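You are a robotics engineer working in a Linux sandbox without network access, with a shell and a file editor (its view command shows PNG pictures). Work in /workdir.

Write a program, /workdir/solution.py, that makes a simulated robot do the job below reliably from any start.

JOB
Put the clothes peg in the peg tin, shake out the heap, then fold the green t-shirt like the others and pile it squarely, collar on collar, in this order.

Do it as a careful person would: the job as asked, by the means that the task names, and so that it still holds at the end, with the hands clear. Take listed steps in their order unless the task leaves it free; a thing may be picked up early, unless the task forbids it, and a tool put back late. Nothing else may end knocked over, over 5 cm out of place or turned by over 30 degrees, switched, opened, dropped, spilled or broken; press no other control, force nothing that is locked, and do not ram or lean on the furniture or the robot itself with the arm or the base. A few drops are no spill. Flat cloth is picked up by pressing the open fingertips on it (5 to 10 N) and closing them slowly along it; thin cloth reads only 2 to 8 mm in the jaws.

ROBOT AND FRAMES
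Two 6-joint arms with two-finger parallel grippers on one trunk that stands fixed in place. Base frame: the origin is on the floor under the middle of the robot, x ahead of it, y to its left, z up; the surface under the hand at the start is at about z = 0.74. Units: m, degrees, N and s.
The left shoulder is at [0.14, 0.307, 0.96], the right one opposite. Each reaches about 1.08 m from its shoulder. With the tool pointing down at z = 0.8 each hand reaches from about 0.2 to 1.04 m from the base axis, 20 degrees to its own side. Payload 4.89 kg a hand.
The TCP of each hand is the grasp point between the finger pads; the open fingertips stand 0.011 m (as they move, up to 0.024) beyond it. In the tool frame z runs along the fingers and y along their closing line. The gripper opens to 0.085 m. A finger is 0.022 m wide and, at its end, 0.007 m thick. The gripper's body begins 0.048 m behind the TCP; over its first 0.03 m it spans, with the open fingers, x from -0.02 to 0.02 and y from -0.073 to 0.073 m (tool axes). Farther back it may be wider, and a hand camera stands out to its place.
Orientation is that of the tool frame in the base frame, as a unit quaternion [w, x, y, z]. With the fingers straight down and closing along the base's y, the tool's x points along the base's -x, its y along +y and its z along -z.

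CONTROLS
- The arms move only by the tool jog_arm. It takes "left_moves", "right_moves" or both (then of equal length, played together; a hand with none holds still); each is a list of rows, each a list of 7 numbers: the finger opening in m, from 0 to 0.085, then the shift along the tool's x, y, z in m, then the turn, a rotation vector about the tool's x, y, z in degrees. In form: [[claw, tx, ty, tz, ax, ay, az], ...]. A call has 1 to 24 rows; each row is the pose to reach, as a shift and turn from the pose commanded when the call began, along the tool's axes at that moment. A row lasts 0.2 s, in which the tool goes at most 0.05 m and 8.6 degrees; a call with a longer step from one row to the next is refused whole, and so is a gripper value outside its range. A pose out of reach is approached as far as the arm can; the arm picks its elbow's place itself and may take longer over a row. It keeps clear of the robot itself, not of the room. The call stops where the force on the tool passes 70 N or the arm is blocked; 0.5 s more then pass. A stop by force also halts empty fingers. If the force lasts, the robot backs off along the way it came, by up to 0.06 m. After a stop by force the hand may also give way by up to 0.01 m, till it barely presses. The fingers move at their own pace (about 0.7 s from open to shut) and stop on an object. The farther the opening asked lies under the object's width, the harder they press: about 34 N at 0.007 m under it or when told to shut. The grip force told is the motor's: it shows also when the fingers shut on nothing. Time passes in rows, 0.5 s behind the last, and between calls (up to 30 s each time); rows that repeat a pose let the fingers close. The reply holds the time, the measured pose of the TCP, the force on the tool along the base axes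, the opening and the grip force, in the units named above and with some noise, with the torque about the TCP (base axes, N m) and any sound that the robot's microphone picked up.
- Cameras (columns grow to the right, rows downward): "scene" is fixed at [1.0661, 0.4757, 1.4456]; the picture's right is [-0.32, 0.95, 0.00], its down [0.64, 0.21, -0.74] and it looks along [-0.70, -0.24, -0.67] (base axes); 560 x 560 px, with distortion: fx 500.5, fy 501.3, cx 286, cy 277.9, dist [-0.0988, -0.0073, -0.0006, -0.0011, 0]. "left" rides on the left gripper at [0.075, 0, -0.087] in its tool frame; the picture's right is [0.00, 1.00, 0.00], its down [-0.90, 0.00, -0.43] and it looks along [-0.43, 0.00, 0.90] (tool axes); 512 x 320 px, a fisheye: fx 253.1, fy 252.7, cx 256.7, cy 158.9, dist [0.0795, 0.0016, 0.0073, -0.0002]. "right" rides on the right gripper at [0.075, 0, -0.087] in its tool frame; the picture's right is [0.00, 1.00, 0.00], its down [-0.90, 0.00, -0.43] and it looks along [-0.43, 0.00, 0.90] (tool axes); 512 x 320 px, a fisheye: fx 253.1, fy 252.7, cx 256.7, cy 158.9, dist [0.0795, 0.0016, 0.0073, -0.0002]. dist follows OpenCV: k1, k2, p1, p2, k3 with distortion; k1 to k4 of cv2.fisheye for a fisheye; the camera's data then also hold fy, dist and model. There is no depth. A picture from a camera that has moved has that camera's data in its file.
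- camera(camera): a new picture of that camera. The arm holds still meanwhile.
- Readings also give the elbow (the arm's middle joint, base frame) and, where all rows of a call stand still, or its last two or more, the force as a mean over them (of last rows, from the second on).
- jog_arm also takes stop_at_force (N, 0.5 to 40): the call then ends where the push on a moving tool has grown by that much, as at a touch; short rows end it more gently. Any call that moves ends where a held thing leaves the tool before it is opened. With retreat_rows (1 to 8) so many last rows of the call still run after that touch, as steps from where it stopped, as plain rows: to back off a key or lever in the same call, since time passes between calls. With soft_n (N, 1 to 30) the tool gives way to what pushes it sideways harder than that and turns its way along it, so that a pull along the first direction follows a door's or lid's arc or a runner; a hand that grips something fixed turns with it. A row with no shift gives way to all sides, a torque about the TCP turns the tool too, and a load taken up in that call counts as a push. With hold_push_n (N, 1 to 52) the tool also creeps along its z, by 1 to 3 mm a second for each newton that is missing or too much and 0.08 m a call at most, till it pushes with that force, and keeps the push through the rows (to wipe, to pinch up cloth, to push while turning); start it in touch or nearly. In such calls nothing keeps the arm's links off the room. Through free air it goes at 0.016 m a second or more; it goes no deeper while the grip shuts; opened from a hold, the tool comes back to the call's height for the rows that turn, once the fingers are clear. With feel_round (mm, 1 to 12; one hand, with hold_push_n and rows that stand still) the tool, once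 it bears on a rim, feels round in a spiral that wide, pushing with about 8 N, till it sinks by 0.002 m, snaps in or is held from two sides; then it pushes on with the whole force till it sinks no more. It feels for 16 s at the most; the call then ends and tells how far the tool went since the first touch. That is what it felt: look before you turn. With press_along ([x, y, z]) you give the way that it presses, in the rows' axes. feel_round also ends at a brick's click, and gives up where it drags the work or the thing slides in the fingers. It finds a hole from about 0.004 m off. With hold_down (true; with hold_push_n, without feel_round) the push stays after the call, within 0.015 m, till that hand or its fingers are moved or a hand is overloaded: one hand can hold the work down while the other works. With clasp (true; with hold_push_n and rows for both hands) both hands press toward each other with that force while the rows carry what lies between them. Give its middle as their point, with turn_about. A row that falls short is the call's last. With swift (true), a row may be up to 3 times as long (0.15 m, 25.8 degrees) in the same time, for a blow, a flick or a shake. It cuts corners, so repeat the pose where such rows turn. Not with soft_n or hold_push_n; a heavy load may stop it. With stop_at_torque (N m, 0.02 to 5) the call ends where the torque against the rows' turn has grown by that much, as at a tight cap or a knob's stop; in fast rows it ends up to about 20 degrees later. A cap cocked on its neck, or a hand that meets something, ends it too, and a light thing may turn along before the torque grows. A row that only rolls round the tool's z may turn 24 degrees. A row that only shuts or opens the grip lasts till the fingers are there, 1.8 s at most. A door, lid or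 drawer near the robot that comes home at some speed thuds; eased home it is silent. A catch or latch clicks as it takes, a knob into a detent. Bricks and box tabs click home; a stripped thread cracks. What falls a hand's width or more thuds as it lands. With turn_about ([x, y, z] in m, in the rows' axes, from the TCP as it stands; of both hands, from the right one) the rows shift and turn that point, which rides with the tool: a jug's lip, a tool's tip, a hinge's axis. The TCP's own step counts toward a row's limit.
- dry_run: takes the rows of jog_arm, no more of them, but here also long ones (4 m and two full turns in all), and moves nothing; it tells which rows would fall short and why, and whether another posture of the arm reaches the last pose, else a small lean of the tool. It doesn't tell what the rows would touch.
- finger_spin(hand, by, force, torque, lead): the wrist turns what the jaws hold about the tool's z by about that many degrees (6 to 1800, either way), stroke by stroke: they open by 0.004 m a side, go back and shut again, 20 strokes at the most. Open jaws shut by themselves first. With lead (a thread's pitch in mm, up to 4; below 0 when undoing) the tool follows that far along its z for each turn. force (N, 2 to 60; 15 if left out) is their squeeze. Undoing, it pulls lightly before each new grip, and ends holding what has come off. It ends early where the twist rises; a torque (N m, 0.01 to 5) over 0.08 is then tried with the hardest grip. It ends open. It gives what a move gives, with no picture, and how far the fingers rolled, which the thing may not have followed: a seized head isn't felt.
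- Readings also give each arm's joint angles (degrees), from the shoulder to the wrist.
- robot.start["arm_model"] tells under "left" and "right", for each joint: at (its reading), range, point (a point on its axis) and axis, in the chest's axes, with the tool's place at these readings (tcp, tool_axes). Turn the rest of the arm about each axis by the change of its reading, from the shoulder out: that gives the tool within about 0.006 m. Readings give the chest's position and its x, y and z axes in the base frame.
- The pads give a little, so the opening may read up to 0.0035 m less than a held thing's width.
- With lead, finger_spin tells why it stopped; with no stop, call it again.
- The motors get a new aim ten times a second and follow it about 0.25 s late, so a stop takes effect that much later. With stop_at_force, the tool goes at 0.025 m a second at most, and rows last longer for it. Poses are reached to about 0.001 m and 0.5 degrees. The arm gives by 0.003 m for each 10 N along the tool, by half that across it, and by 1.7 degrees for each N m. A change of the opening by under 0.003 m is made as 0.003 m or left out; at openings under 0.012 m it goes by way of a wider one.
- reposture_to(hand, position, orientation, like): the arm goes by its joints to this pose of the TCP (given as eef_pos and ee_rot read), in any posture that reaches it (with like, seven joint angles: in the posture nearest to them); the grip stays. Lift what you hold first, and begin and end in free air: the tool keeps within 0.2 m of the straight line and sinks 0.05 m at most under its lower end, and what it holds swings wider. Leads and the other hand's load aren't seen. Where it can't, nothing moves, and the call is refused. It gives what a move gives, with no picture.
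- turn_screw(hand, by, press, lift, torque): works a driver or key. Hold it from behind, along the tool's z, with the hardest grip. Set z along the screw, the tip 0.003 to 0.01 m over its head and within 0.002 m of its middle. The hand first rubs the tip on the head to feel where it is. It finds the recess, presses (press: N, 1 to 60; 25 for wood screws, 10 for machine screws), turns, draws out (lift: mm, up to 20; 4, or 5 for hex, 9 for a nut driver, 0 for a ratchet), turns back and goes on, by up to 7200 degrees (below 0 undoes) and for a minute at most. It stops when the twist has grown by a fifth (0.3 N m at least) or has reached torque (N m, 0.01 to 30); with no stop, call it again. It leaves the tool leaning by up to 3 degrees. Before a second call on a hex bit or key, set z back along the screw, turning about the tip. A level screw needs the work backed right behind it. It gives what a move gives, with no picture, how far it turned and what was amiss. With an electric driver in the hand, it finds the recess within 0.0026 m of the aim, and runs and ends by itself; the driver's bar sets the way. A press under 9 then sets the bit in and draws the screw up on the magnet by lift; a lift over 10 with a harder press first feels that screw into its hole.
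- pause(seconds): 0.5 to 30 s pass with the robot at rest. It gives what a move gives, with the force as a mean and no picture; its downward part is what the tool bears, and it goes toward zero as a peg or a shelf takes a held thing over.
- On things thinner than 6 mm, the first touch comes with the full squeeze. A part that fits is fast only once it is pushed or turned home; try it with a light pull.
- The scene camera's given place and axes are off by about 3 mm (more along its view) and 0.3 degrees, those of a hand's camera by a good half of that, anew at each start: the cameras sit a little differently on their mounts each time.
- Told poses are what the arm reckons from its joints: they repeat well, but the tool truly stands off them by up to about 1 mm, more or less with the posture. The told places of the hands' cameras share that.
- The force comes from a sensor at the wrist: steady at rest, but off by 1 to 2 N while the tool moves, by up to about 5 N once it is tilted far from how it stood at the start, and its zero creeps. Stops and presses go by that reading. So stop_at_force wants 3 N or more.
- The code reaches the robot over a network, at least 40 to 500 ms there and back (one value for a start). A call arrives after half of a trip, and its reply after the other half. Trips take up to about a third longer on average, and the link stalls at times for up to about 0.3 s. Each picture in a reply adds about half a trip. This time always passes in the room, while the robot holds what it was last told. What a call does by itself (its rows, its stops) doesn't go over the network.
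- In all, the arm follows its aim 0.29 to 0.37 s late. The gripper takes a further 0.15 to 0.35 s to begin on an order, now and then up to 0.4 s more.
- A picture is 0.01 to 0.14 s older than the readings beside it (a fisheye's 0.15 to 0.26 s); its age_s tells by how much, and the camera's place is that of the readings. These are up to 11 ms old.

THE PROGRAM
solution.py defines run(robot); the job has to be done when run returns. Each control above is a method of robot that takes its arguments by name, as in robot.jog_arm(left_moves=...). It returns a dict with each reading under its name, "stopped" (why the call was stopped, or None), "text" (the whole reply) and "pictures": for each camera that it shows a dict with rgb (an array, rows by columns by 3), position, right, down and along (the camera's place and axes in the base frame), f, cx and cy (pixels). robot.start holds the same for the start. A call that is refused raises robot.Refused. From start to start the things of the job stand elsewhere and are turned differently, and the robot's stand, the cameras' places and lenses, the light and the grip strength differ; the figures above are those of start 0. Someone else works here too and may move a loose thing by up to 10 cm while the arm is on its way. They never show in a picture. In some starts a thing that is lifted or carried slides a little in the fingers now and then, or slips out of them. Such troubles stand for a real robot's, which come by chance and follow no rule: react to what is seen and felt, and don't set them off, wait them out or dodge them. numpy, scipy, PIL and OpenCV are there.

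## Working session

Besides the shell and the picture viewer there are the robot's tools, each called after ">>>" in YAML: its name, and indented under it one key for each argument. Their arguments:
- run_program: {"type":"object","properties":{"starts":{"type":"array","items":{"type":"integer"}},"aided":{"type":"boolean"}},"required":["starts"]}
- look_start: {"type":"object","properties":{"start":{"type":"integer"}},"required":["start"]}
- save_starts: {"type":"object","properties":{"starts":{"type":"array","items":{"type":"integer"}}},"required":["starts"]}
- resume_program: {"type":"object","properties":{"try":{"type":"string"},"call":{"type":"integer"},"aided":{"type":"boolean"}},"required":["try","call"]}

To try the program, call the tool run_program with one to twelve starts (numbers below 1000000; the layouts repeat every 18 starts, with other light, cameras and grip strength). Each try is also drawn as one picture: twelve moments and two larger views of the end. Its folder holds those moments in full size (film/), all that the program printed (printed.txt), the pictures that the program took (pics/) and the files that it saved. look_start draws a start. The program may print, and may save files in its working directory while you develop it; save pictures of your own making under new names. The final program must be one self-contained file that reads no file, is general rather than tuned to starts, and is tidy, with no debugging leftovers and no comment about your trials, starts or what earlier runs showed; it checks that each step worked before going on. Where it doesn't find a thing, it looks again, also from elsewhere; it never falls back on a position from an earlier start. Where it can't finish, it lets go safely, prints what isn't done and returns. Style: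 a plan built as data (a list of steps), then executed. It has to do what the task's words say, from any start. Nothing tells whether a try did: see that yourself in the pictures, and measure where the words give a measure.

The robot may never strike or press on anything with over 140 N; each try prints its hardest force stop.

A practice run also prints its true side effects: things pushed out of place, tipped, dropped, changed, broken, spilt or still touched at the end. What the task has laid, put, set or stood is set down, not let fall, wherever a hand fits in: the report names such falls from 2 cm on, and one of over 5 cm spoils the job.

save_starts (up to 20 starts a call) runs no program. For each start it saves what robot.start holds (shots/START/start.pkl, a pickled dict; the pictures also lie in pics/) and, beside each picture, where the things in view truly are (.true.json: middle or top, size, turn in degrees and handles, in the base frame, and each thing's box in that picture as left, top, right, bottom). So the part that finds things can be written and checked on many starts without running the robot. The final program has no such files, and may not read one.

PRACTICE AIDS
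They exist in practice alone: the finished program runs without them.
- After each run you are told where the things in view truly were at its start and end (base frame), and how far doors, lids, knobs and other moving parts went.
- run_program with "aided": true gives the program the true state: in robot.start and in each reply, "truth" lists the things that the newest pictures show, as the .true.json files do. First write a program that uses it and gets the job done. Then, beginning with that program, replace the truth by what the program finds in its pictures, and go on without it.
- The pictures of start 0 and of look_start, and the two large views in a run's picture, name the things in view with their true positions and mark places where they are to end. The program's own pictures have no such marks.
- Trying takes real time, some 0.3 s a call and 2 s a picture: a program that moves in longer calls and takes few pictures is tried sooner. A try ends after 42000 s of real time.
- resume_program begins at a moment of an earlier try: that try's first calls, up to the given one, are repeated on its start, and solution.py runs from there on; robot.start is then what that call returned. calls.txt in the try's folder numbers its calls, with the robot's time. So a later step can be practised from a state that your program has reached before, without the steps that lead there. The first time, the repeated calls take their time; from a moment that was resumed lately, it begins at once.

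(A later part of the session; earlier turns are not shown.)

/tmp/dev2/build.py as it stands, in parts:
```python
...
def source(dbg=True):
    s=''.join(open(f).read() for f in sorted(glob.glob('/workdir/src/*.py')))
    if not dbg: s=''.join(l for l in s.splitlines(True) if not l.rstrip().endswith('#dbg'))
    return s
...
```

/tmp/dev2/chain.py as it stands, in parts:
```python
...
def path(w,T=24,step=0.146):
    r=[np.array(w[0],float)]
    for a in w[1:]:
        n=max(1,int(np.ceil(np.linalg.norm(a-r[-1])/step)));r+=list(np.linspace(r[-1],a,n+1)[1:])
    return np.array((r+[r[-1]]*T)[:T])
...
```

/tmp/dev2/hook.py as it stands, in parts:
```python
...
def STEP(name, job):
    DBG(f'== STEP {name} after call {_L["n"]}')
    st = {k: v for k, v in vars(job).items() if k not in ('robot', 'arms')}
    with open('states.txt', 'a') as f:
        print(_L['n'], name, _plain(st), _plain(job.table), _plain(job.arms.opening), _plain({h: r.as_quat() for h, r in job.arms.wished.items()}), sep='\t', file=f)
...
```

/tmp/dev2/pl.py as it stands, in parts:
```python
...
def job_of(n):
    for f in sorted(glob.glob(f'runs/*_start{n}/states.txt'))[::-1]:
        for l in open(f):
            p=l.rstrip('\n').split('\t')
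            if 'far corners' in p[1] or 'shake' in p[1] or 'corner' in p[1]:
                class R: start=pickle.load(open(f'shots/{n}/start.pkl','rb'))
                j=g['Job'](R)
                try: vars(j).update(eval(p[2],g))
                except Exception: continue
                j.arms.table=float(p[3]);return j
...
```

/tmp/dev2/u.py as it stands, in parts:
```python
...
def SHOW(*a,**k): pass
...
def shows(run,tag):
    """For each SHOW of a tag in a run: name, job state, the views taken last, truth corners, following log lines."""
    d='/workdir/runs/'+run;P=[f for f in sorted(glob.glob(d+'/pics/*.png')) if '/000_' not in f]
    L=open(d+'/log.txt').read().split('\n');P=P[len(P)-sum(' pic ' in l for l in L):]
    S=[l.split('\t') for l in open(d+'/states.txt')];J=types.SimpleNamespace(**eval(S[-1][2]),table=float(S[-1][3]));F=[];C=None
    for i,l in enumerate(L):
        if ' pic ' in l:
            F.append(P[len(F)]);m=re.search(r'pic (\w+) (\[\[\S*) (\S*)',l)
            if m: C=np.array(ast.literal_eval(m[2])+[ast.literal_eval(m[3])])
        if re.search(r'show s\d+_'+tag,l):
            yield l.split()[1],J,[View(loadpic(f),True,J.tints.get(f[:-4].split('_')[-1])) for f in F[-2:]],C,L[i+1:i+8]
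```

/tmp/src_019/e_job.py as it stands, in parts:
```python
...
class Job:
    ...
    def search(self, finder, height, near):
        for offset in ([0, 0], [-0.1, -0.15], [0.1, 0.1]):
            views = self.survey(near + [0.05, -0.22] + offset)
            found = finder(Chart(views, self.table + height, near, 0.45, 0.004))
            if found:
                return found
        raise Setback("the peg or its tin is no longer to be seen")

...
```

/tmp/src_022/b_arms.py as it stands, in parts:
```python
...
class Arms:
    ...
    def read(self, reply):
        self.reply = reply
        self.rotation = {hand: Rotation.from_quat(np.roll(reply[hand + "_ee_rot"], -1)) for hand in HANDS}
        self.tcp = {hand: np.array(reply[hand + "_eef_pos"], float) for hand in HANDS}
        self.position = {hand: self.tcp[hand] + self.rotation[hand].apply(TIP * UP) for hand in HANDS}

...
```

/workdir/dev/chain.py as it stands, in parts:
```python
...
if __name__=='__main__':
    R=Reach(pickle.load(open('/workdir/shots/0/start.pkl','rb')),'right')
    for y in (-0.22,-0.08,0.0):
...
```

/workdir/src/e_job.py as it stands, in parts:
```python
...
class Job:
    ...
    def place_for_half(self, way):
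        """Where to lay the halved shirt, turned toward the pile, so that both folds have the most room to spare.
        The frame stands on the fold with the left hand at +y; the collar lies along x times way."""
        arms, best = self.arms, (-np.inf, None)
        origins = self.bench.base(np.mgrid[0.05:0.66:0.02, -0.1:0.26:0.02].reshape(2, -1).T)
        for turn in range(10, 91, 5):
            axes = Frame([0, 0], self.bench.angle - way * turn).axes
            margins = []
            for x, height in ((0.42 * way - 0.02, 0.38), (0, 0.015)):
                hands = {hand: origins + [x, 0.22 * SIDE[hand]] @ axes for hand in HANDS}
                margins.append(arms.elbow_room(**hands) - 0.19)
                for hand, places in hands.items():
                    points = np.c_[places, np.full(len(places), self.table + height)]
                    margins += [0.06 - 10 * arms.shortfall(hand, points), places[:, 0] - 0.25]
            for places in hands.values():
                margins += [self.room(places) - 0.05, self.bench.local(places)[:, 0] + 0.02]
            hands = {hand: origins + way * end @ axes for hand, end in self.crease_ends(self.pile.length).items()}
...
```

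View /workdir/dev/v.png

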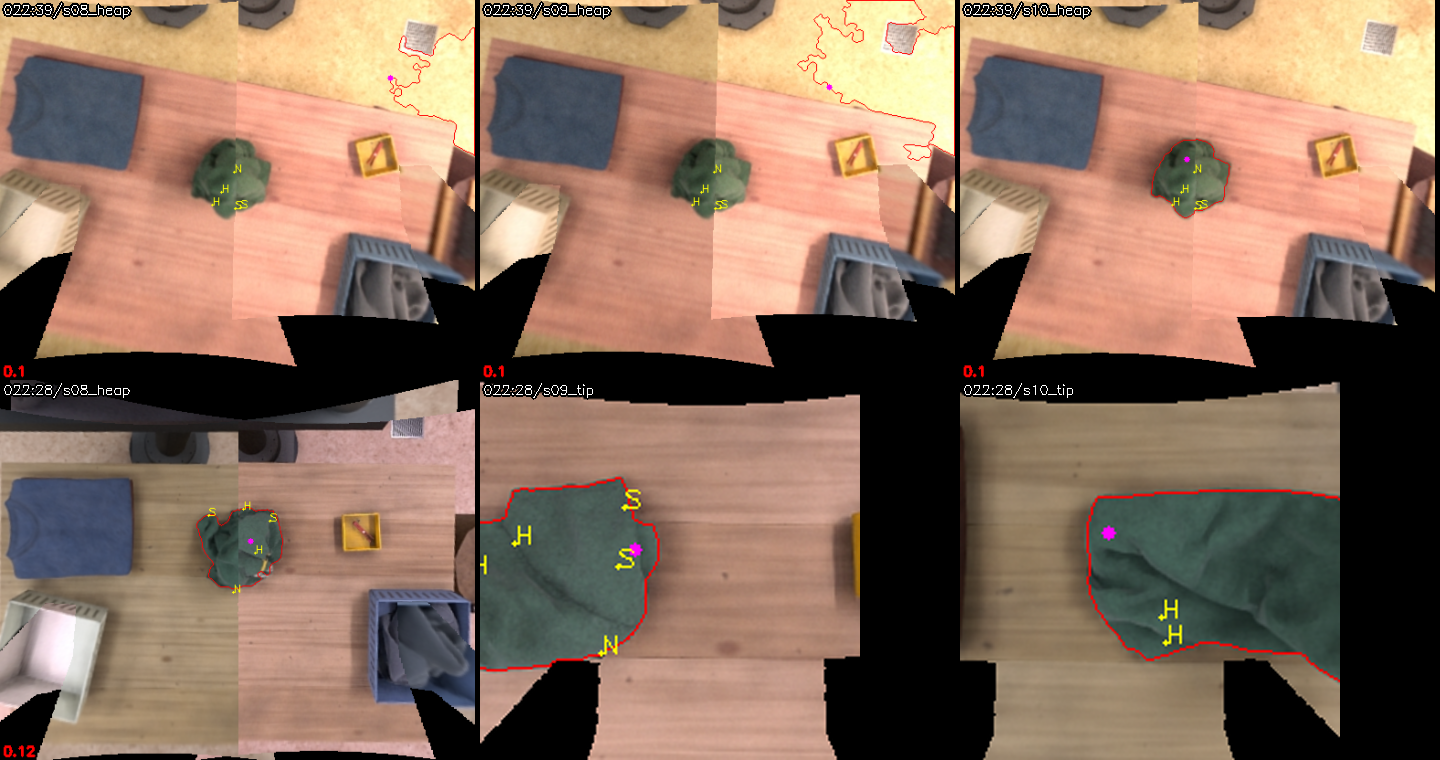

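```bash
cd /workdir; python3 - <<'EOF'
import glob,re
for f in sorted(glob.glob('runs/01[2-9]*/log.txt')+glob.glob('runs/02*/log.txt')):
    step='';out=[]
    for l in open(f):
        if l.startswith('== STEP'): step=l[8:22]
        m=re.search(r'would meet the (\w+).*?short by ([\d.]+)',l); k=re.search(r'the (\w+ \w+).{0,5} leant on something, up to (\d+)',l)
        if m and 'dry_run' not in l: out.append((step,l.split('[')[0].strip(),m[1][0],m[2]))
        if k: out.append((step,l.split('[')[0].strip(),'LEAN',k[2]))
    if out:
        last=None;s=''
        for o in out:
            s+=(f' [{o[0]}]' if o[0]!=last else '')+' '+':'.join(o[1:]);last=o[0]
        print(f[5:-8],s[:260])
EOF
grep -h dry_run runs/022*/log.txt | grep "fall short" | cut -c17-200 | sort | uniq -c | sort -rn | head -5; sed -n '/SETBACK a pinch/,+5p' runs/022_start28/log.txt | cut -c1-200 | head -6
```

```text
018_start3  [fold it in hal] 94:o:0.024 95:o:0.032 96:o:0.039 97:o:0.012 98:o:0.032 99:o:0.049 100:o:0.048 101:o:0.05 102:o:0.049 103:o:0.049 104:o:0.05 105:o:0.032 106:o:0.043 107:o:0.042 108:o:0.042 109:o:0.022
022_start19  [harness after ] 174:o:0.006 175:o:0.04 176:o:0.071 177:o:0.11
022_start28  [take it by its] 53:r:0.0 54:r:0.001 55:r:0.0 56:r:0.0 59:o:0.007 60:o:0.034 61:o:0.02 62:o:0.057
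022_start32  [get it squarel] 171:o:0.043 172:LEAN:37 173:LEAN:24 174:LEAN:21
022_start39  [take the shirt] 32:o:0.061 33:o:0.022 34:o:0.14 35:o:0.137 36:o:0.146 37:o:0.141 38:o:0.149 39:o:0.149 40:o:0.149
      1 dry_run left hand would fall short: row 5, 6, 9, 10, 11, 19, 20 (row 5: the arm would meet the other arm; short by 0.046 m and 10.0 degree
      1 dry_run left hand would fall short: row 5, 6, 8, 9, 10, 11 (row 5: the arm would meet the other arm; short by 0.054 m and 10.0 degrees; an
      1 dry_run left hand would fall short: row 5, 6, 7, 9, 10, 11, 13, 14 (row 5: the arm would meet the other arm; short by 0.08 m and 17.0 degr
      1 dry_run left hand would fall short: row 5, 6, 7, 8, 9, 10, 11, 12, 14, 15, 16, 17, 18, 19, 20, 21, 22, 23 (row 5: joint 3 at its end (1 is
      1 dry_run left hand would fall short: row 5, 6, 7, 8, 9, 10, 11, 12, 14, 15, 16, 17, 18, 19 (row 5: joint 3 at its end (1 is at the shoulder
SETBACK a pinch caught no cloth
 59[1536|105.8] 6  l:[ 0.438 -0.056  0.884] F[ 19   4 -28] g0.0 r:[ 0.348 -0.095  0.904] F[-19  -4  25] g5.6 right hand out of reach, approached as far as the arm can: row 4 (row 4: the arm would meet
 60[1549|106.5] 2  l:[ 0.438 -0.056  0.885] F[ 1  0 -1] g0.0 r:[ 0.349 -0.095  0.904] F[-1  1  0] g5.6 left hand out of reach, approached as far as the arm can: row 1 (row 1: the arm would meet the ot
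 61[1572|107.8] 3  l:[ 0.445 -0.051  0.944] F[ 31   2 -36] g0.0 r:[ 0.364 -0.095  0.958] F[-32  -3  34] g5.6 right hand out of reach, approached as far as the arm can: row 3 (row 3: the arm would meet
 62[1593|108.7] 16 sw l:[ 0.458 -0.026  0.966] F[0 4 0] g0.0 r:[ 0.369 -0.089  0.964] F[-2 -5 -2] g5.6 right hand out of reach, approached as far as the arm can: row 1 (row 1: the arm would meet the o
 63[1614|109.8] 2  l:[ 0.46  -0.024  0.965] F[ 7  5 -1] g0.0 r:[ 0.375 -0.088  0.964] F[-8 -6  0] g5.6 stops so far: 2, the hardest at 70 N
```

```bash
cd /workdir; cat > dev/hl3.py <<'EOF'
import sys,re,numpy as np
for d in sys.argv[1:]:
    try: L=open(d+'/log.txt').read().split('\n')
    except: continue
    pic=None;first=False
    for i,l in enumerate(L):
        if '] pic ' in l and '[[' in l:
            p=l[l.index('[['):].split();pic=np.array(eval(p[0])+[eval(p[1])]);op=p[2]
        if l.startswith('half place'): way=l.split()[2]
        m=re.search(r's\d+_(half|final) Pile\(Frame\((\[.*?\]),(.*?)\),(.*?),',l)
        if m:
            o=np.array(eval(m[2]));a=np.radians(float(m[3]));h=float(m[4]);ax=np.array([[np.cos(a),np.sin(a)],[-np.sin(a),np.cos(a)]])
            q=(pic[:,:2]-o)@ax.T+[h/2+(0.005 if m[1]=='final' else 0),0]
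            H=sorted(q[:2],key=lambda r:r[1]); f=' '.join(f'{x*100:.0f},{y*100:.0f}' for x,y in H)
            if m[1]=='half':
                k=[j for j in range(i,min(i+8,len(L))) if ' ho ' in L[j]]
                if not k: continue
                g=re.findall(r'g([\d.]+)',L[k[0]])+re.findall(r'g([\d.]+)',L[k[0]+1]); F=[x.split()[-1] for x in re.findall(r'F\[(.*?)\]',L[k[0]])]
                s=f"{d[6:].replace('_start',':'):6} w{way:2} {h:.3f} H {f} g {' '.join(g)} F {' '.join(F)}";first=True
            elif first:
                first=False; fit=re.sub(' +',' ',L[i+2])[4:50] if L[i+2].startswith('fit') else ''
                print(s,'-> H',f,L[i+1][5:11],fit)
EOF
python3 dev/hl3.py runs/01[3489]* runs/022*
```

```text
13:12  w-1 0.346 H 32,-23 33,23 g 8.0 6.9 6.9 6.9 F 8 8 -> H 34,-5 35,1  [-0.1 
14:10  w-1 0.367 H 28,-22 30,24 g 5.3 6.3 5.3 6.3 F 8 9 -> H 30,-6 29,-0  [-0.1 [-0.01 -0.001 0.011 -0.002] [ 0.02 -0.001] [0.
14:13  w-1 0.366 H 27,-24 30,23 g 3.6 6.1 3.2 4.8 F 7 9 -> H 29,-3 30,-1  [-0.1 [-0.006 0.001 0.009 -0.001] [ 0.015 -0.002] [0
14:14  w1  0.370 H 28,-21 29,25 g 7.6 4.9 7.6 4.3 F 9 9 -> H 10,-3 9,-3  [-0.3 [-0.161 -0.001 -0.147 -0.009] [ 0.014 -0.008] 
14:16  w-1 0.361 H 28,-22 31,21 g 7.2 7.2 6.8 6.5 F 8 10 -> H 30,-5 31,2  [-0.1 [-0.005 0.001 0.002 -0.004] [ 0.004 -0.004] [0
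18:1   w-1 0.367 H 24,-22 29,23 g 8.1 5.9 7.3 5.9 F 9 10 -> H 29,-4 32,3  0.055 [-0.003 -0.009 0.002 -0.006] [0.003 0.002] [0.
18:14  w-1 0.357 H 29,-24 32,21 g 6.7 5.9 4.9 5.7 F 8 8 -> H 31,-4 34,5  -0.00 
18:4   w-1 0.357 H 31,-23 32,24 g 7.3 4.7 6.8 3.9 F 9 9 -> H 32,-2 33,3  0.039 [ 0.009 -0.001 0.005 0.004] [-0.005 0.004] [0.
18:5   w1  0.366 H 25,-18 29,24 g 6.0 5.1 4.8 4.8 F 9 8 -> H 28,-4 24,-1  0.068 [-0.016 -0.001 0.005 0.001] [0.017 0.002] [0.0
18:6   w-1 0.357 H 29,-24 32,23 g 8.1 6.4 7.2 6.4 F 9 9 -> H 31,-2 33,3  0.047 [ 0.008 -0.004 0.001 -0.001] [-0.008 0.002] [0
19:0   w-1 0.358 H 28,-22 31,24 g 7.6 6.0 7.2 5.2 F 6 8 -> H 30,-4 31,2  0.041 0.9296 [ 0.001 -0.002 0.006 0.008] [0.004 0.00
19:12  w-1 0.350 H 27,-19 31,22 g 4.4 6.4 4.4 6.0 F 6 7 -> H 30,-4 31,1  0.043 0.9273 [-0.009 0.001 -0.012 0.001] [-0.006 0.0
19:17  w-1 0.349 H 31,-21 31,24 g 4.8 5.9 4.5 4.8 F 7 9 -> H 33,-4 33,1  0.047 0.9364 [ 0.004 -0.001 -0.002 0.004] [-0.007 0.
19:2   w-1 0.352 H 31,-23 31,25 g 6.8 7.6 5.9 7.2 F 9 9 -> H 32,-5 33,2  0.042 0.9285 [ 0. -0.006 -0. 0.004] [-0.002 0.011] [
19:21  w-1 0.351 H 29,-21 32,22 g 7.2 8.1 6.9 7.5 F 8 8 -> H 32,-1 33,2  0.040 0.9308 [0.001 0.001 0.007 0.007] [-0. 0.008] [
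19:23  w-1 0.359 H 26,-21 30,25 g 7.9 6.5 7.2 6.5 F 8 8 -> H 30,-5 31,1  0.063 0.9159 [-0.006 -0.002 -0.002 0.008] [0.004 0.0
19:7   w-1 0.364 H 31,-22 31,25 g 4.4 7.2 4.0 6.8 F 5 7 -> H 31,-5 31,-0  0.047 0.9262 [-0.002 -0.009 0.001 0.001] [0.003 0.00
22:19  w-1 0.363 H 27,-22 29,26 g 6.0 7.2 4.8 7.2 F 8 8 -> H 28,-5 31,0  0.039 0.9213 [-7 -8 5 -3] [9 3] [ 2 2 11 3] [22 7] -
22:26  w1  0.371 H 29,-23 28,23 g 5.1 4.9 5.1 4.1 F 7 8 -> H 13,-7 8,5  0.067 0.9043 [-35 -2 1 -19] [ 33 -19] [3 1 9 5] [ 9 
22:27  w-1 0.364 H 27,-24 29,24 g 6.9 6.0 6.3 5.1 F 11 8 -> H 29,-4 30,2  0.050 0.9354 [-4 -3 6 4] [11 5] [ 2 1 11 2] [21 10] 
22:28  w-1 0.353 H 30,-23 29,24 g 7.2 4.5 6.4 4.0 F 10 4 -> H 9,-7 8,7  0.056 0.8686 [-52 -7 2 -2] [53 0] [ 1 4 17 18] [10 4
22:29  w-1 0.358 H 28,-24 31,23 g 6.4 6.4 6.1 6.1 F 7 9 -> H 31,-3 31,3  0.042 0.9339 [-10 -1 -5 1] [3 2] [ 1 2 11 2] [11 16]
22:31  w1  0.365 H 29,-22 27,25 g 4.5 6.1 4.5 6.1 F 8 7 -> H 30,-5 29,-1  0.045 0.9074 [-13 -1 2 4] [17 3] [ 2 1 10 5] [31 22]
22:32  w-1 0.356 H 30,-24 32,24 g 6.5 5.1 4.9 5.1 F 9 9 -> H 30,-1 28,-0  0.009 
22:34  w-1 0.362 H 28,-20 31,24 g 7.1 6.5 6.8 6.5 F 8 8 -> H 30,-3 31,3  0.040 0.933 [-12 -4 -7 7] [1 9] [ 1 1 11 1] [21 10] 
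22:39  w-1 0.349 H 27,-18 32,23 g 6.1 6.7 6.1 6.7 F 6 8 -> H 32,-3 34,2  0.047 0.9272 [-2 -2 -4 7] [-5 9] [2 0 8 7] [26 10] -
22:41  w1  0.363 H 26,-22 28,25 g 4.9 7.3 4.9 6.7 F 8 8 -> H 29,-4 29,2  0.069 0.9182 [-2 -8 1 0] [4 5] [ 1 2 12 6] [21 18] 1
22:57  w1  0.357 H 32,-21 28,25 g 6.5 7.2 5.9 7.2 F 8 7 -> H 33,-6 28,-0  0.044 0.9263 [-7 -2 3 1] [10 3] [1 1 9 4] [24 21] -0
```

```bash
cd /workdir; cat > dev/hl4.py <<'EOF'
import sys,re,numpy as np
R=[]
for d in sys.argv[1:]:
    try: L=open(d+'/log.txt').read().split('\n')
    except: continue
    pic=None
    for i,l in enumerate(L):
        if '] pic ' in l and '[[' in l:
            p=l[l.index('[['):].split();pic=np.array(eval(p[0])+[eval(p[1])]);op=p[2];tz=float(p[3])
        if l.startswith('half place'):
            way=l.split()[2];M=[]
            for x in L[i+1:i+30]:
                if x.startswith('=='):break
                h=[np.array(y.split(),float) for y in re.findall(r'[lr]:\[(.*?)\]',x)]
                if len(h)==2:M.append(h)
            if len(M)<5: continue
            M=np.array(M);a,b=M[1,:,:2];n=np.array([(a-b)[1],-(a-b)[0]]);n/=np.linalg.norm(n);dn=(pic[:,:2]-a)@n;dn*=np.sign(dn[4])
            s=f"w{way:2} open {op} flatH {-dn[0]:.2f} {-dn[1]:.2f} drag {np.linalg.norm(M[-2,0,:2]-M[-3,0,:2]):.2f} {np.linalg.norm(M[-2,1,:2]-M[-3,1,:2]):.2f} width {np.linalg.norm(M[-2,0,:2]-M[-2,1,:2]):.3f} turn {l.split(']')[1].split()[0]}"
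        m=re.search(r's\d+_(half) Pile\(Frame\((\[.*?\]),(.*?)\),(.*?),',l)
        if m:
            o=np.array(eval(m[2]));a=np.radians(float(m[3]));h=float(m[4]);ax=np.array([[np.cos(a),np.sin(a)],[-np.sin(a),np.cos(a)]])
            q=(pic[:,:2]-o)@ax.T+[h/2,0];H=sorted(q[:2],key=lambda r:r[1]);S=sorted(q[2:4],key=lambda r:r[1])
            R.append((h+q[:2,0].mean(),f"{d[6:].replace('_start',':'):6} {s} h {h:.3f} H "+' '.join(f'{x*100:.0f},{y*100:.0f}' for x,y in H+S)+f' top {tz-pic[:,2].min():.3f}'))
for t,s in sorted(R): print(f'{t:.3f}',s)
EOF
python3 dev/hl4.py runs/01[489]* runs/022*; python3 dev/mont.py 4 390 330 runs/018_start1/s*_half.png runs/022_start41/s*_half.png runs/019_start23/s*_half.png runs/018_start5/s*_half.png runs/018_start4/s*_half.png runs/019_start2/s*_half.png runs/022_start26/s*_half.png runs/022_start28/s22_half.png
```

```text
0.625 22:28  w1  open 0.92 flatH 0.27 0.25 drag 0.41 0.43 width 0.425 turn -50.0 h 0.383 H 22,-21 26,24 27,-27 26,28 top 0.039
0.626 22:33  w1  open 0.86 flatH 0.24 0.25 drag 0.42 0.44 width 0.422 turn -70.0 h 0.375 H 25,-18 25,25 25,-25 26,27 top 0.028
0.632 18:5   w1  open 0.82 flatH 0.25 0.23 drag 0.42 0.44 width 0.426 turn -60.0 h 0.366 H 25,-18 29,24 23,-24 20,32 top 0.028
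0.634 22:33  w1  open 0.84 flatH 0.19 0.20 drag 0.41 0.43 width 0.428 turn -70.0 h 0.378 H 24,-21 27,22 24,-25 22,24 top 0.043
0.635 19:15  w1  open 0.86 flatH 0.29 0.27 drag 0.40 0.42 width 0.425 turn -55.0 h 0.334 H 30,-21 31,24 24,-22 18,23 top 0.027
0.635 18:1   w-1 open 0.87 flatH 0.29 0.32 drag 0.44 0.44 width 0.419 turn 40.0 h 0.367 H 24,-22 29,23 22,-23 23,21 top 0.030
0.638 22:41  w1  open 0.91 flatH 0.29 0.28 drag 0.39 0.41 width 0.426 turn -70.0 h 0.363 H 26,-22 28,25 22,-25 22,25 top 0.032
0.639 19:12  w-1 open 0.83 flatH 0.27 0.27 drag 0.04 0.03 width 0.418 turn 45.0 h 0.350 H 27,-19 31,22 22,-27 22,29 top 0.034
0.640 22:29  w1  open 0.94 flatH 0.26 0.26 drag 0.37 0.39 width 0.428 turn -60.0 h 0.371 H 27,-21 26,27 23,-25 23,26 top 0.031
0.642 22:19  w-1 open 0.87 flatH 0.30 0.27 drag 0.44 0.43 width 0.418 turn 45.0 h 0.363 H 27,-22 29,26 22,-26 23,27 top 0.029
0.642 19:23  w-1 open 0.85 flatH 0.26 0.27 drag 0.04 0.03 width 0.423 turn 60.0 h 0.359 H 26,-21 30,25 23,-27 24,25 top 0.026
0.644 22:27  w-1 open 0.88 flatH 0.25 0.26 drag 0.44 0.43 width 0.423 turn 60.0 h 0.364 H 27,-24 29,24 23,-25 24,29 top 0.037
0.647 22:39  w-1 open 0.74 flatH 0.19 0.21 drag 0.00 0.01 width 0.421 turn 55.0 h 0.349 H 27,-18 32,23 14,-28 24,27 top 0.120
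0.648 22:28  w-1 open 0.89 flatH 0.30 0.26 drag 0.44 0.43 width 0.429 turn 60.0 h 0.353 H 30,-23 29,24 21,-26 22,33 top 0.023
0.649 22:31  w1  open 0.83 flatH 0.23 0.22 drag 0.42 0.44 width 0.429 turn -65.0 h 0.365 H 29,-22 27,25 22,-26 20,25 top 0.038
0.649 19:0   w-1 open 0.84 flatH 0.23 0.28 drag 0.04 0.03 width 0.418 turn 65.0 h 0.358 H 28,-22 31,24 22,-24 24,26 top 0.031
0.649 18:3   w1  open 0.79 flatH 0.22 0.22 drag 0.02 0.01 width 0.428 turn -70.0 h 0.388 H 26,-21 26,25 26,-29 25,29 top 0.129
0.650 14:13  w-1 open 0.86 flatH 0.26 0.27 drag 0.44 0.43 width 0.420 turn 40.0 h 0.366 H 27,-24 30,23 23,-26 23,22 top 0.034
0.652 14:16  w-1 open 0.84 flatH 0.25 0.24 drag 0.44 0.43 width 0.424 turn 55.0 h 0.361 H 28,-22 31,21 24,-26 19,29 top 0.044
0.652 22:29  w-1 open 0.84 flatH 0.26 0.26 drag 0.44 0.43 width 0.420 turn 50.0 h 0.358 H 28,-24 31,23 21,-24 20,35 top 0.028
0.653 22:34  w-1 open 0.88 flatH 0.28 0.27 drag 0.44 0.43 width 0.427 turn 55.0 h 0.362 H 28,-20 31,24 18,-25 22,27 top 0.043
0.654 22:26  w1  open 0.89 flatH 0.27 0.27 drag 0.38 0.40 width 0.430 turn -50.0 h 0.371 H 29,-23 28,23 25,-25 25,28 top 0.025
0.655 14:14  w1  open 0.9 flatH 0.30 0.27 drag 0.42 0.44 width 0.418 turn -60.0 h 0.370 H 28,-21 29,25 26,-27 24,30 top 0.029
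0.655 19:21  w-1 open 0.71 flatH 0.27 0.26 drag 0.04 0.03 width 0.421 turn 50.0 h 0.351 H 29,-21 32,22 16,-32 25,24 top 0.085
0.655 14:10  w-1 open 0.87 flatH 0.26 0.29 drag 0.44 0.43 width 0.422 turn 55.0 h 0.367 H 28,-22 30,24 24,-26 24,26 top 0.029
0.656 22:57  w1  open 0.84 flatH 0.29 0.29 drag 0.37 0.39 width 0.427 turn -25.0 h 0.357 H 32,-21 28,25 23,-22 24,30 top 0.043
0.658 18:6   w-1 open 0.87 flatH 0.30 0.27 drag 0.44 0.44 width 0.425 turn 50.0 h 0.357 H 29,-24 32,23 23,-27 24,24 top 0.022
0.659 19:17  w-1 open 0.87 flatH 0.29 0.26 drag 0.44 0.43 width 0.420 turn 55.0 h 0.349 H 31,-21 31,24 21,-25 22,26 top 0.025
0.659 19:9   w-1 open 0.88 flatH 0.32 0.32 drag 0.44 0.43 width 0.419 turn 60.0 h 0.349 H 31,-23 31,23 23,-26 23,24 top 0.027
0.660 18:14  w-1 open 0.86 flatH 0.28 0.25 drag 0.44 0.44 width 0.424 turn 30.0 h 0.357 H 29,-24 32,21 20,-26 22,29 top 0.034
0.661 22:32  w-1 open 0.89 flatH 0.27 0.30 drag 0.44 0.44 width 0.426 turn 25.0 h 0.360 H 29,-22 31,24 23,-26 24,24 top 0.022
0.666 19:2   w-1 open 0.87 flatH 0.29 0.29 drag 0.44 0.43 width 0.423 turn 60.0 h 0.352 H 31,-23 31,25 23,-23 22,25 top 0.023
0.669 22:32  w-1 open 0.89 flatH 0.31 0.27 drag 0.44 0.44 width 0.434 turn 25.0 h 0.356 H 30,-24 32,24 20,-29 19,24 top 0.026
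0.672 18:4   w-1 open 0.92 flatH 0.32 0.32 drag 0.44 0.43 width 0.419 turn 55.0 h 0.357 H 31,-23 32,24 24,-27 22,29 top 0.036
0.673 19:7   w-1 open 0.88 flatH 0.31 0.29 drag 0.04 0.04 width 0.418 turn 70.0 h 0.364 H 31,-22 31,25 21,-28 24,27 top 0.025
```

View /workdir/dev/v.png

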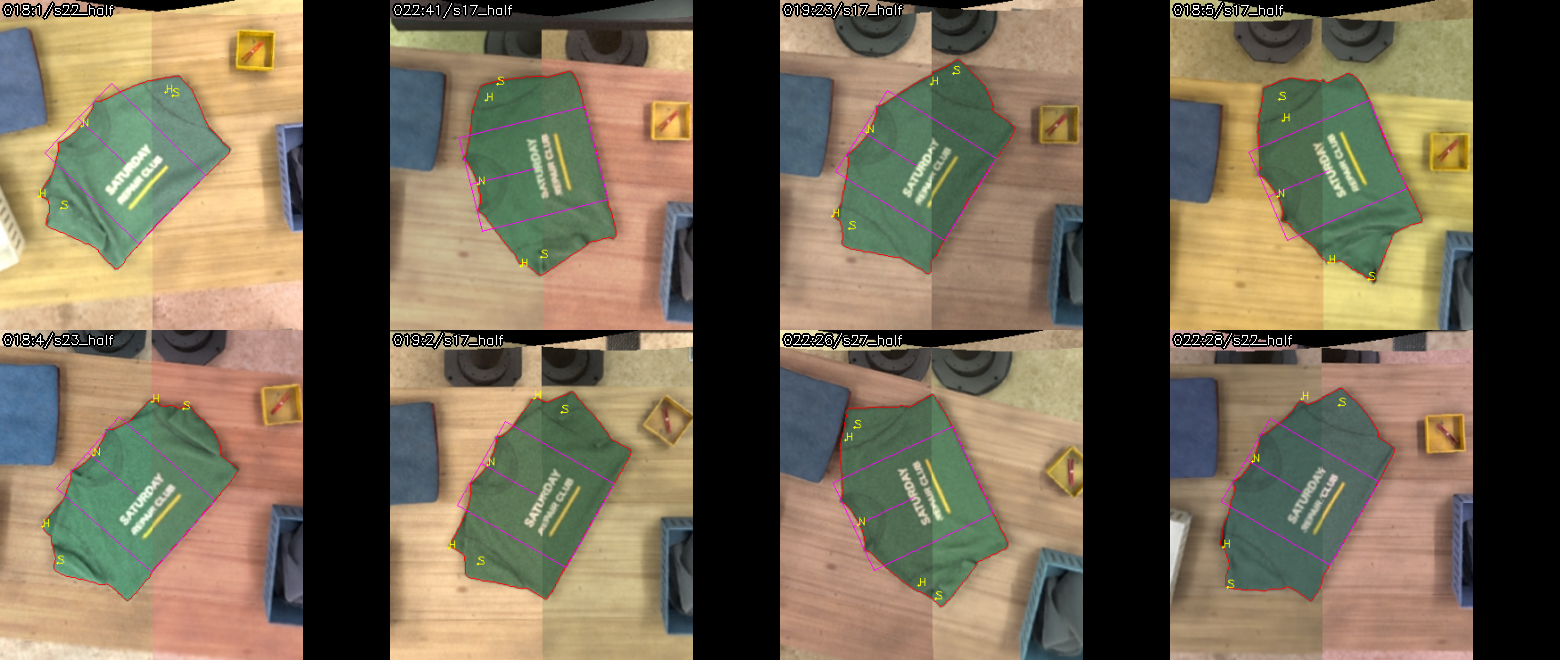

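```bash
cd /workdir; cat dev/pl.py | head -20; cat > dev/pl2.py <<'EOF'
import u,re
from u import *
src=build.source()
runs=[d for d in sorted(glob.glob('/workdir/runs/019*')+glob.glob('/workdir/runs/022*')+glob.glob('/workdir/runs/018_start[46]')) if os.path.basename(d) not in('022_start57','022_start39','022_start26','022_start27','022_start29','022_start33')]
st=pickle.load(open('/workdir/shots/0/start.pkl','rb'))
rows={d:'' for d in runs}
for way in (1,-1):
  for drag in (0.44,0.5,0.55):
    g={'SHOW':SHOW};out=[];g['DBG']=lambda *a:out.append(a)
    exec(src.replace('0.42 * way - 0.02',f'{drag} * way').replace('range(10, 91, 5)','range(0, 91, 5)'),g)
    for d in runs:
        S=[l.split('\t') for l in open(d+'/states.txt')];S=[s for s in S if 'far corners' in s[1]][0]
        J=g['Job'](types.SimpleNamespace(start=st));vars(J).update(eval(S[2],g));J.arms.table=float(S[3])
        J.place_for_half(way);o=out[-1];rows[d]+=f'| {o[2]*1000:4.0f} {o[4]:3.0f} m{o[5][0]:<2}'
for d in runs: print(d[-11:].replace('_start',':')[-5:],rows[d])
EOF
cd dev; python3 pl2.py
```

```text
import sys,glob,pickle
sys.path.insert(0,'dev');import build
g={'DBG':lambda *a:print(*[round(float(x),3) if isinstance(x,float) else x for x in a])};exec(build.source(),g);g['np'].set_printoptions(precision=3,suppress=True)
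def job_of(n):
    for f in sorted(glob.glob(f'runs/*_start{n}/states.txt'))[::-1]:
        for l in open(f):
            p=l.rstrip('\n').split('\t')
            if 'far corners' in p[1] or 'shake' in p[1] or 'corner' in p[1]:
                class R: start=pickle.load(open(f'shots/{n}/start.pkl','rb'))
                j=g['Job'](R)
                try: vars(j).update(eval(p[2],g))
                except Exception: continue
                j.arms.table=float(p[3]);return j
if __name__=='__main__':
  for n in map(int,sys.argv[1:]) if sys.argv[1:] else range(18):
    j=job_of(n)
    if not j: print(n,'none');continue
    print(n,j.bench.origin,j.bench.angle,round(j.lane,2))
    for w in (1,-1): j.place_for_half(w)
018:4 |   37 -50 m10|   25 -35 m14|    2 -30 m17|   46  55 m14|   35  50 m14|   30  50 m14
018:6 |   53 -50 m14|   53 -50 m14|   34 -45 m1 |   46  50 m14|   38  50 m0 |   28  45 m14
019:0 |   44 -40 m18|   31 -35 m17|   14 -25 m17|   47  65 m14|   37  60 m14|   28  60 m14
19:11 |   47 -55 m18|   47 -55 m18|   47 -55 m18|   49  50 m14|   39  45 m14|   31  45 m0 
19:12 |   59 -65 m5 |   59 -65 m5 |   48 -60 m13|   48  45 m14|   37  40 m14|   32  40 m0 
19:15 |   52 -55 m10|   38 -55 m13|   17 -40 m13|   44  50 m27|   39  50 m14|   30  45 m0 
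19:17 |   52 -55 m10|   51 -55 m1 |   30 -40 m10|   48  55 m14|   38  50 m14|   31  50 m0 
019:2 |   42 -55 m27|   42 -55 m27|   38 -55 m13|   47  60 m14|   37  55 m14|   29  50 m0 
19:21 |    6 -20 m17|  -33   0 m14| -107 -55 m5 |   -1  50 m27|   -1  50 m27|   -1  50 m27
19:23 |   43 -45 m13|   19 -35 m10|    3 -25 m14|   41  60 m14|   31  55 m14|   27  55 m14
019:3 |    5 -20 m17|  -22  -5 m14| -105 -55 m13|    1  55 m20|    1  55 m20|    1  55 m20
019:7 |   50 -45 m18|   50 -40 m14|   42 -45 m18|   47  70 m0 |   37  65 m0 |   26  55 m14
019:8 |   43 -45 m13|   22 -30 m17|    3 -20 m14|   46  65 m10|   37  60 m14|   26  60 m0 
019:9 |   57 -50 m10|   57 -50 m10|   57 -50 m10|   46  60 m0 |   39  55 m0 |   30  50 m14
22:19 |   46 -65 m10|   46 -65 m10|   40 -65 m9 |   47  45 m0 |   37  40 m14|   30  40 m0 
22:28 |   57 -50 m10|   40 -40 m18|   39 -45 m18|   47  60 m14|   37  55 m14|   27  55 m14
22:31 |   59 -65 m13|   59 -65 m13|   29 -50 m13|   47  45 m14|   38  40 m14|   31  40 m14
22:32 |   -5 -90 m1 |  -49 -55 m10|  -66 -50 m9 |   31  25 m0 |   21  20 m14|    8  15 m14
22:34 |   52 -55 m10|   52 -55 m10|   42 -45 m13|   47  55 m14|   40  50 m14|   31  50 m14
22:41 |   37 -70 m9 |   13 -75 m5 |  -20 -75 m10|   39  40 m14|   27  35 m0 |   18  35 m10
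```

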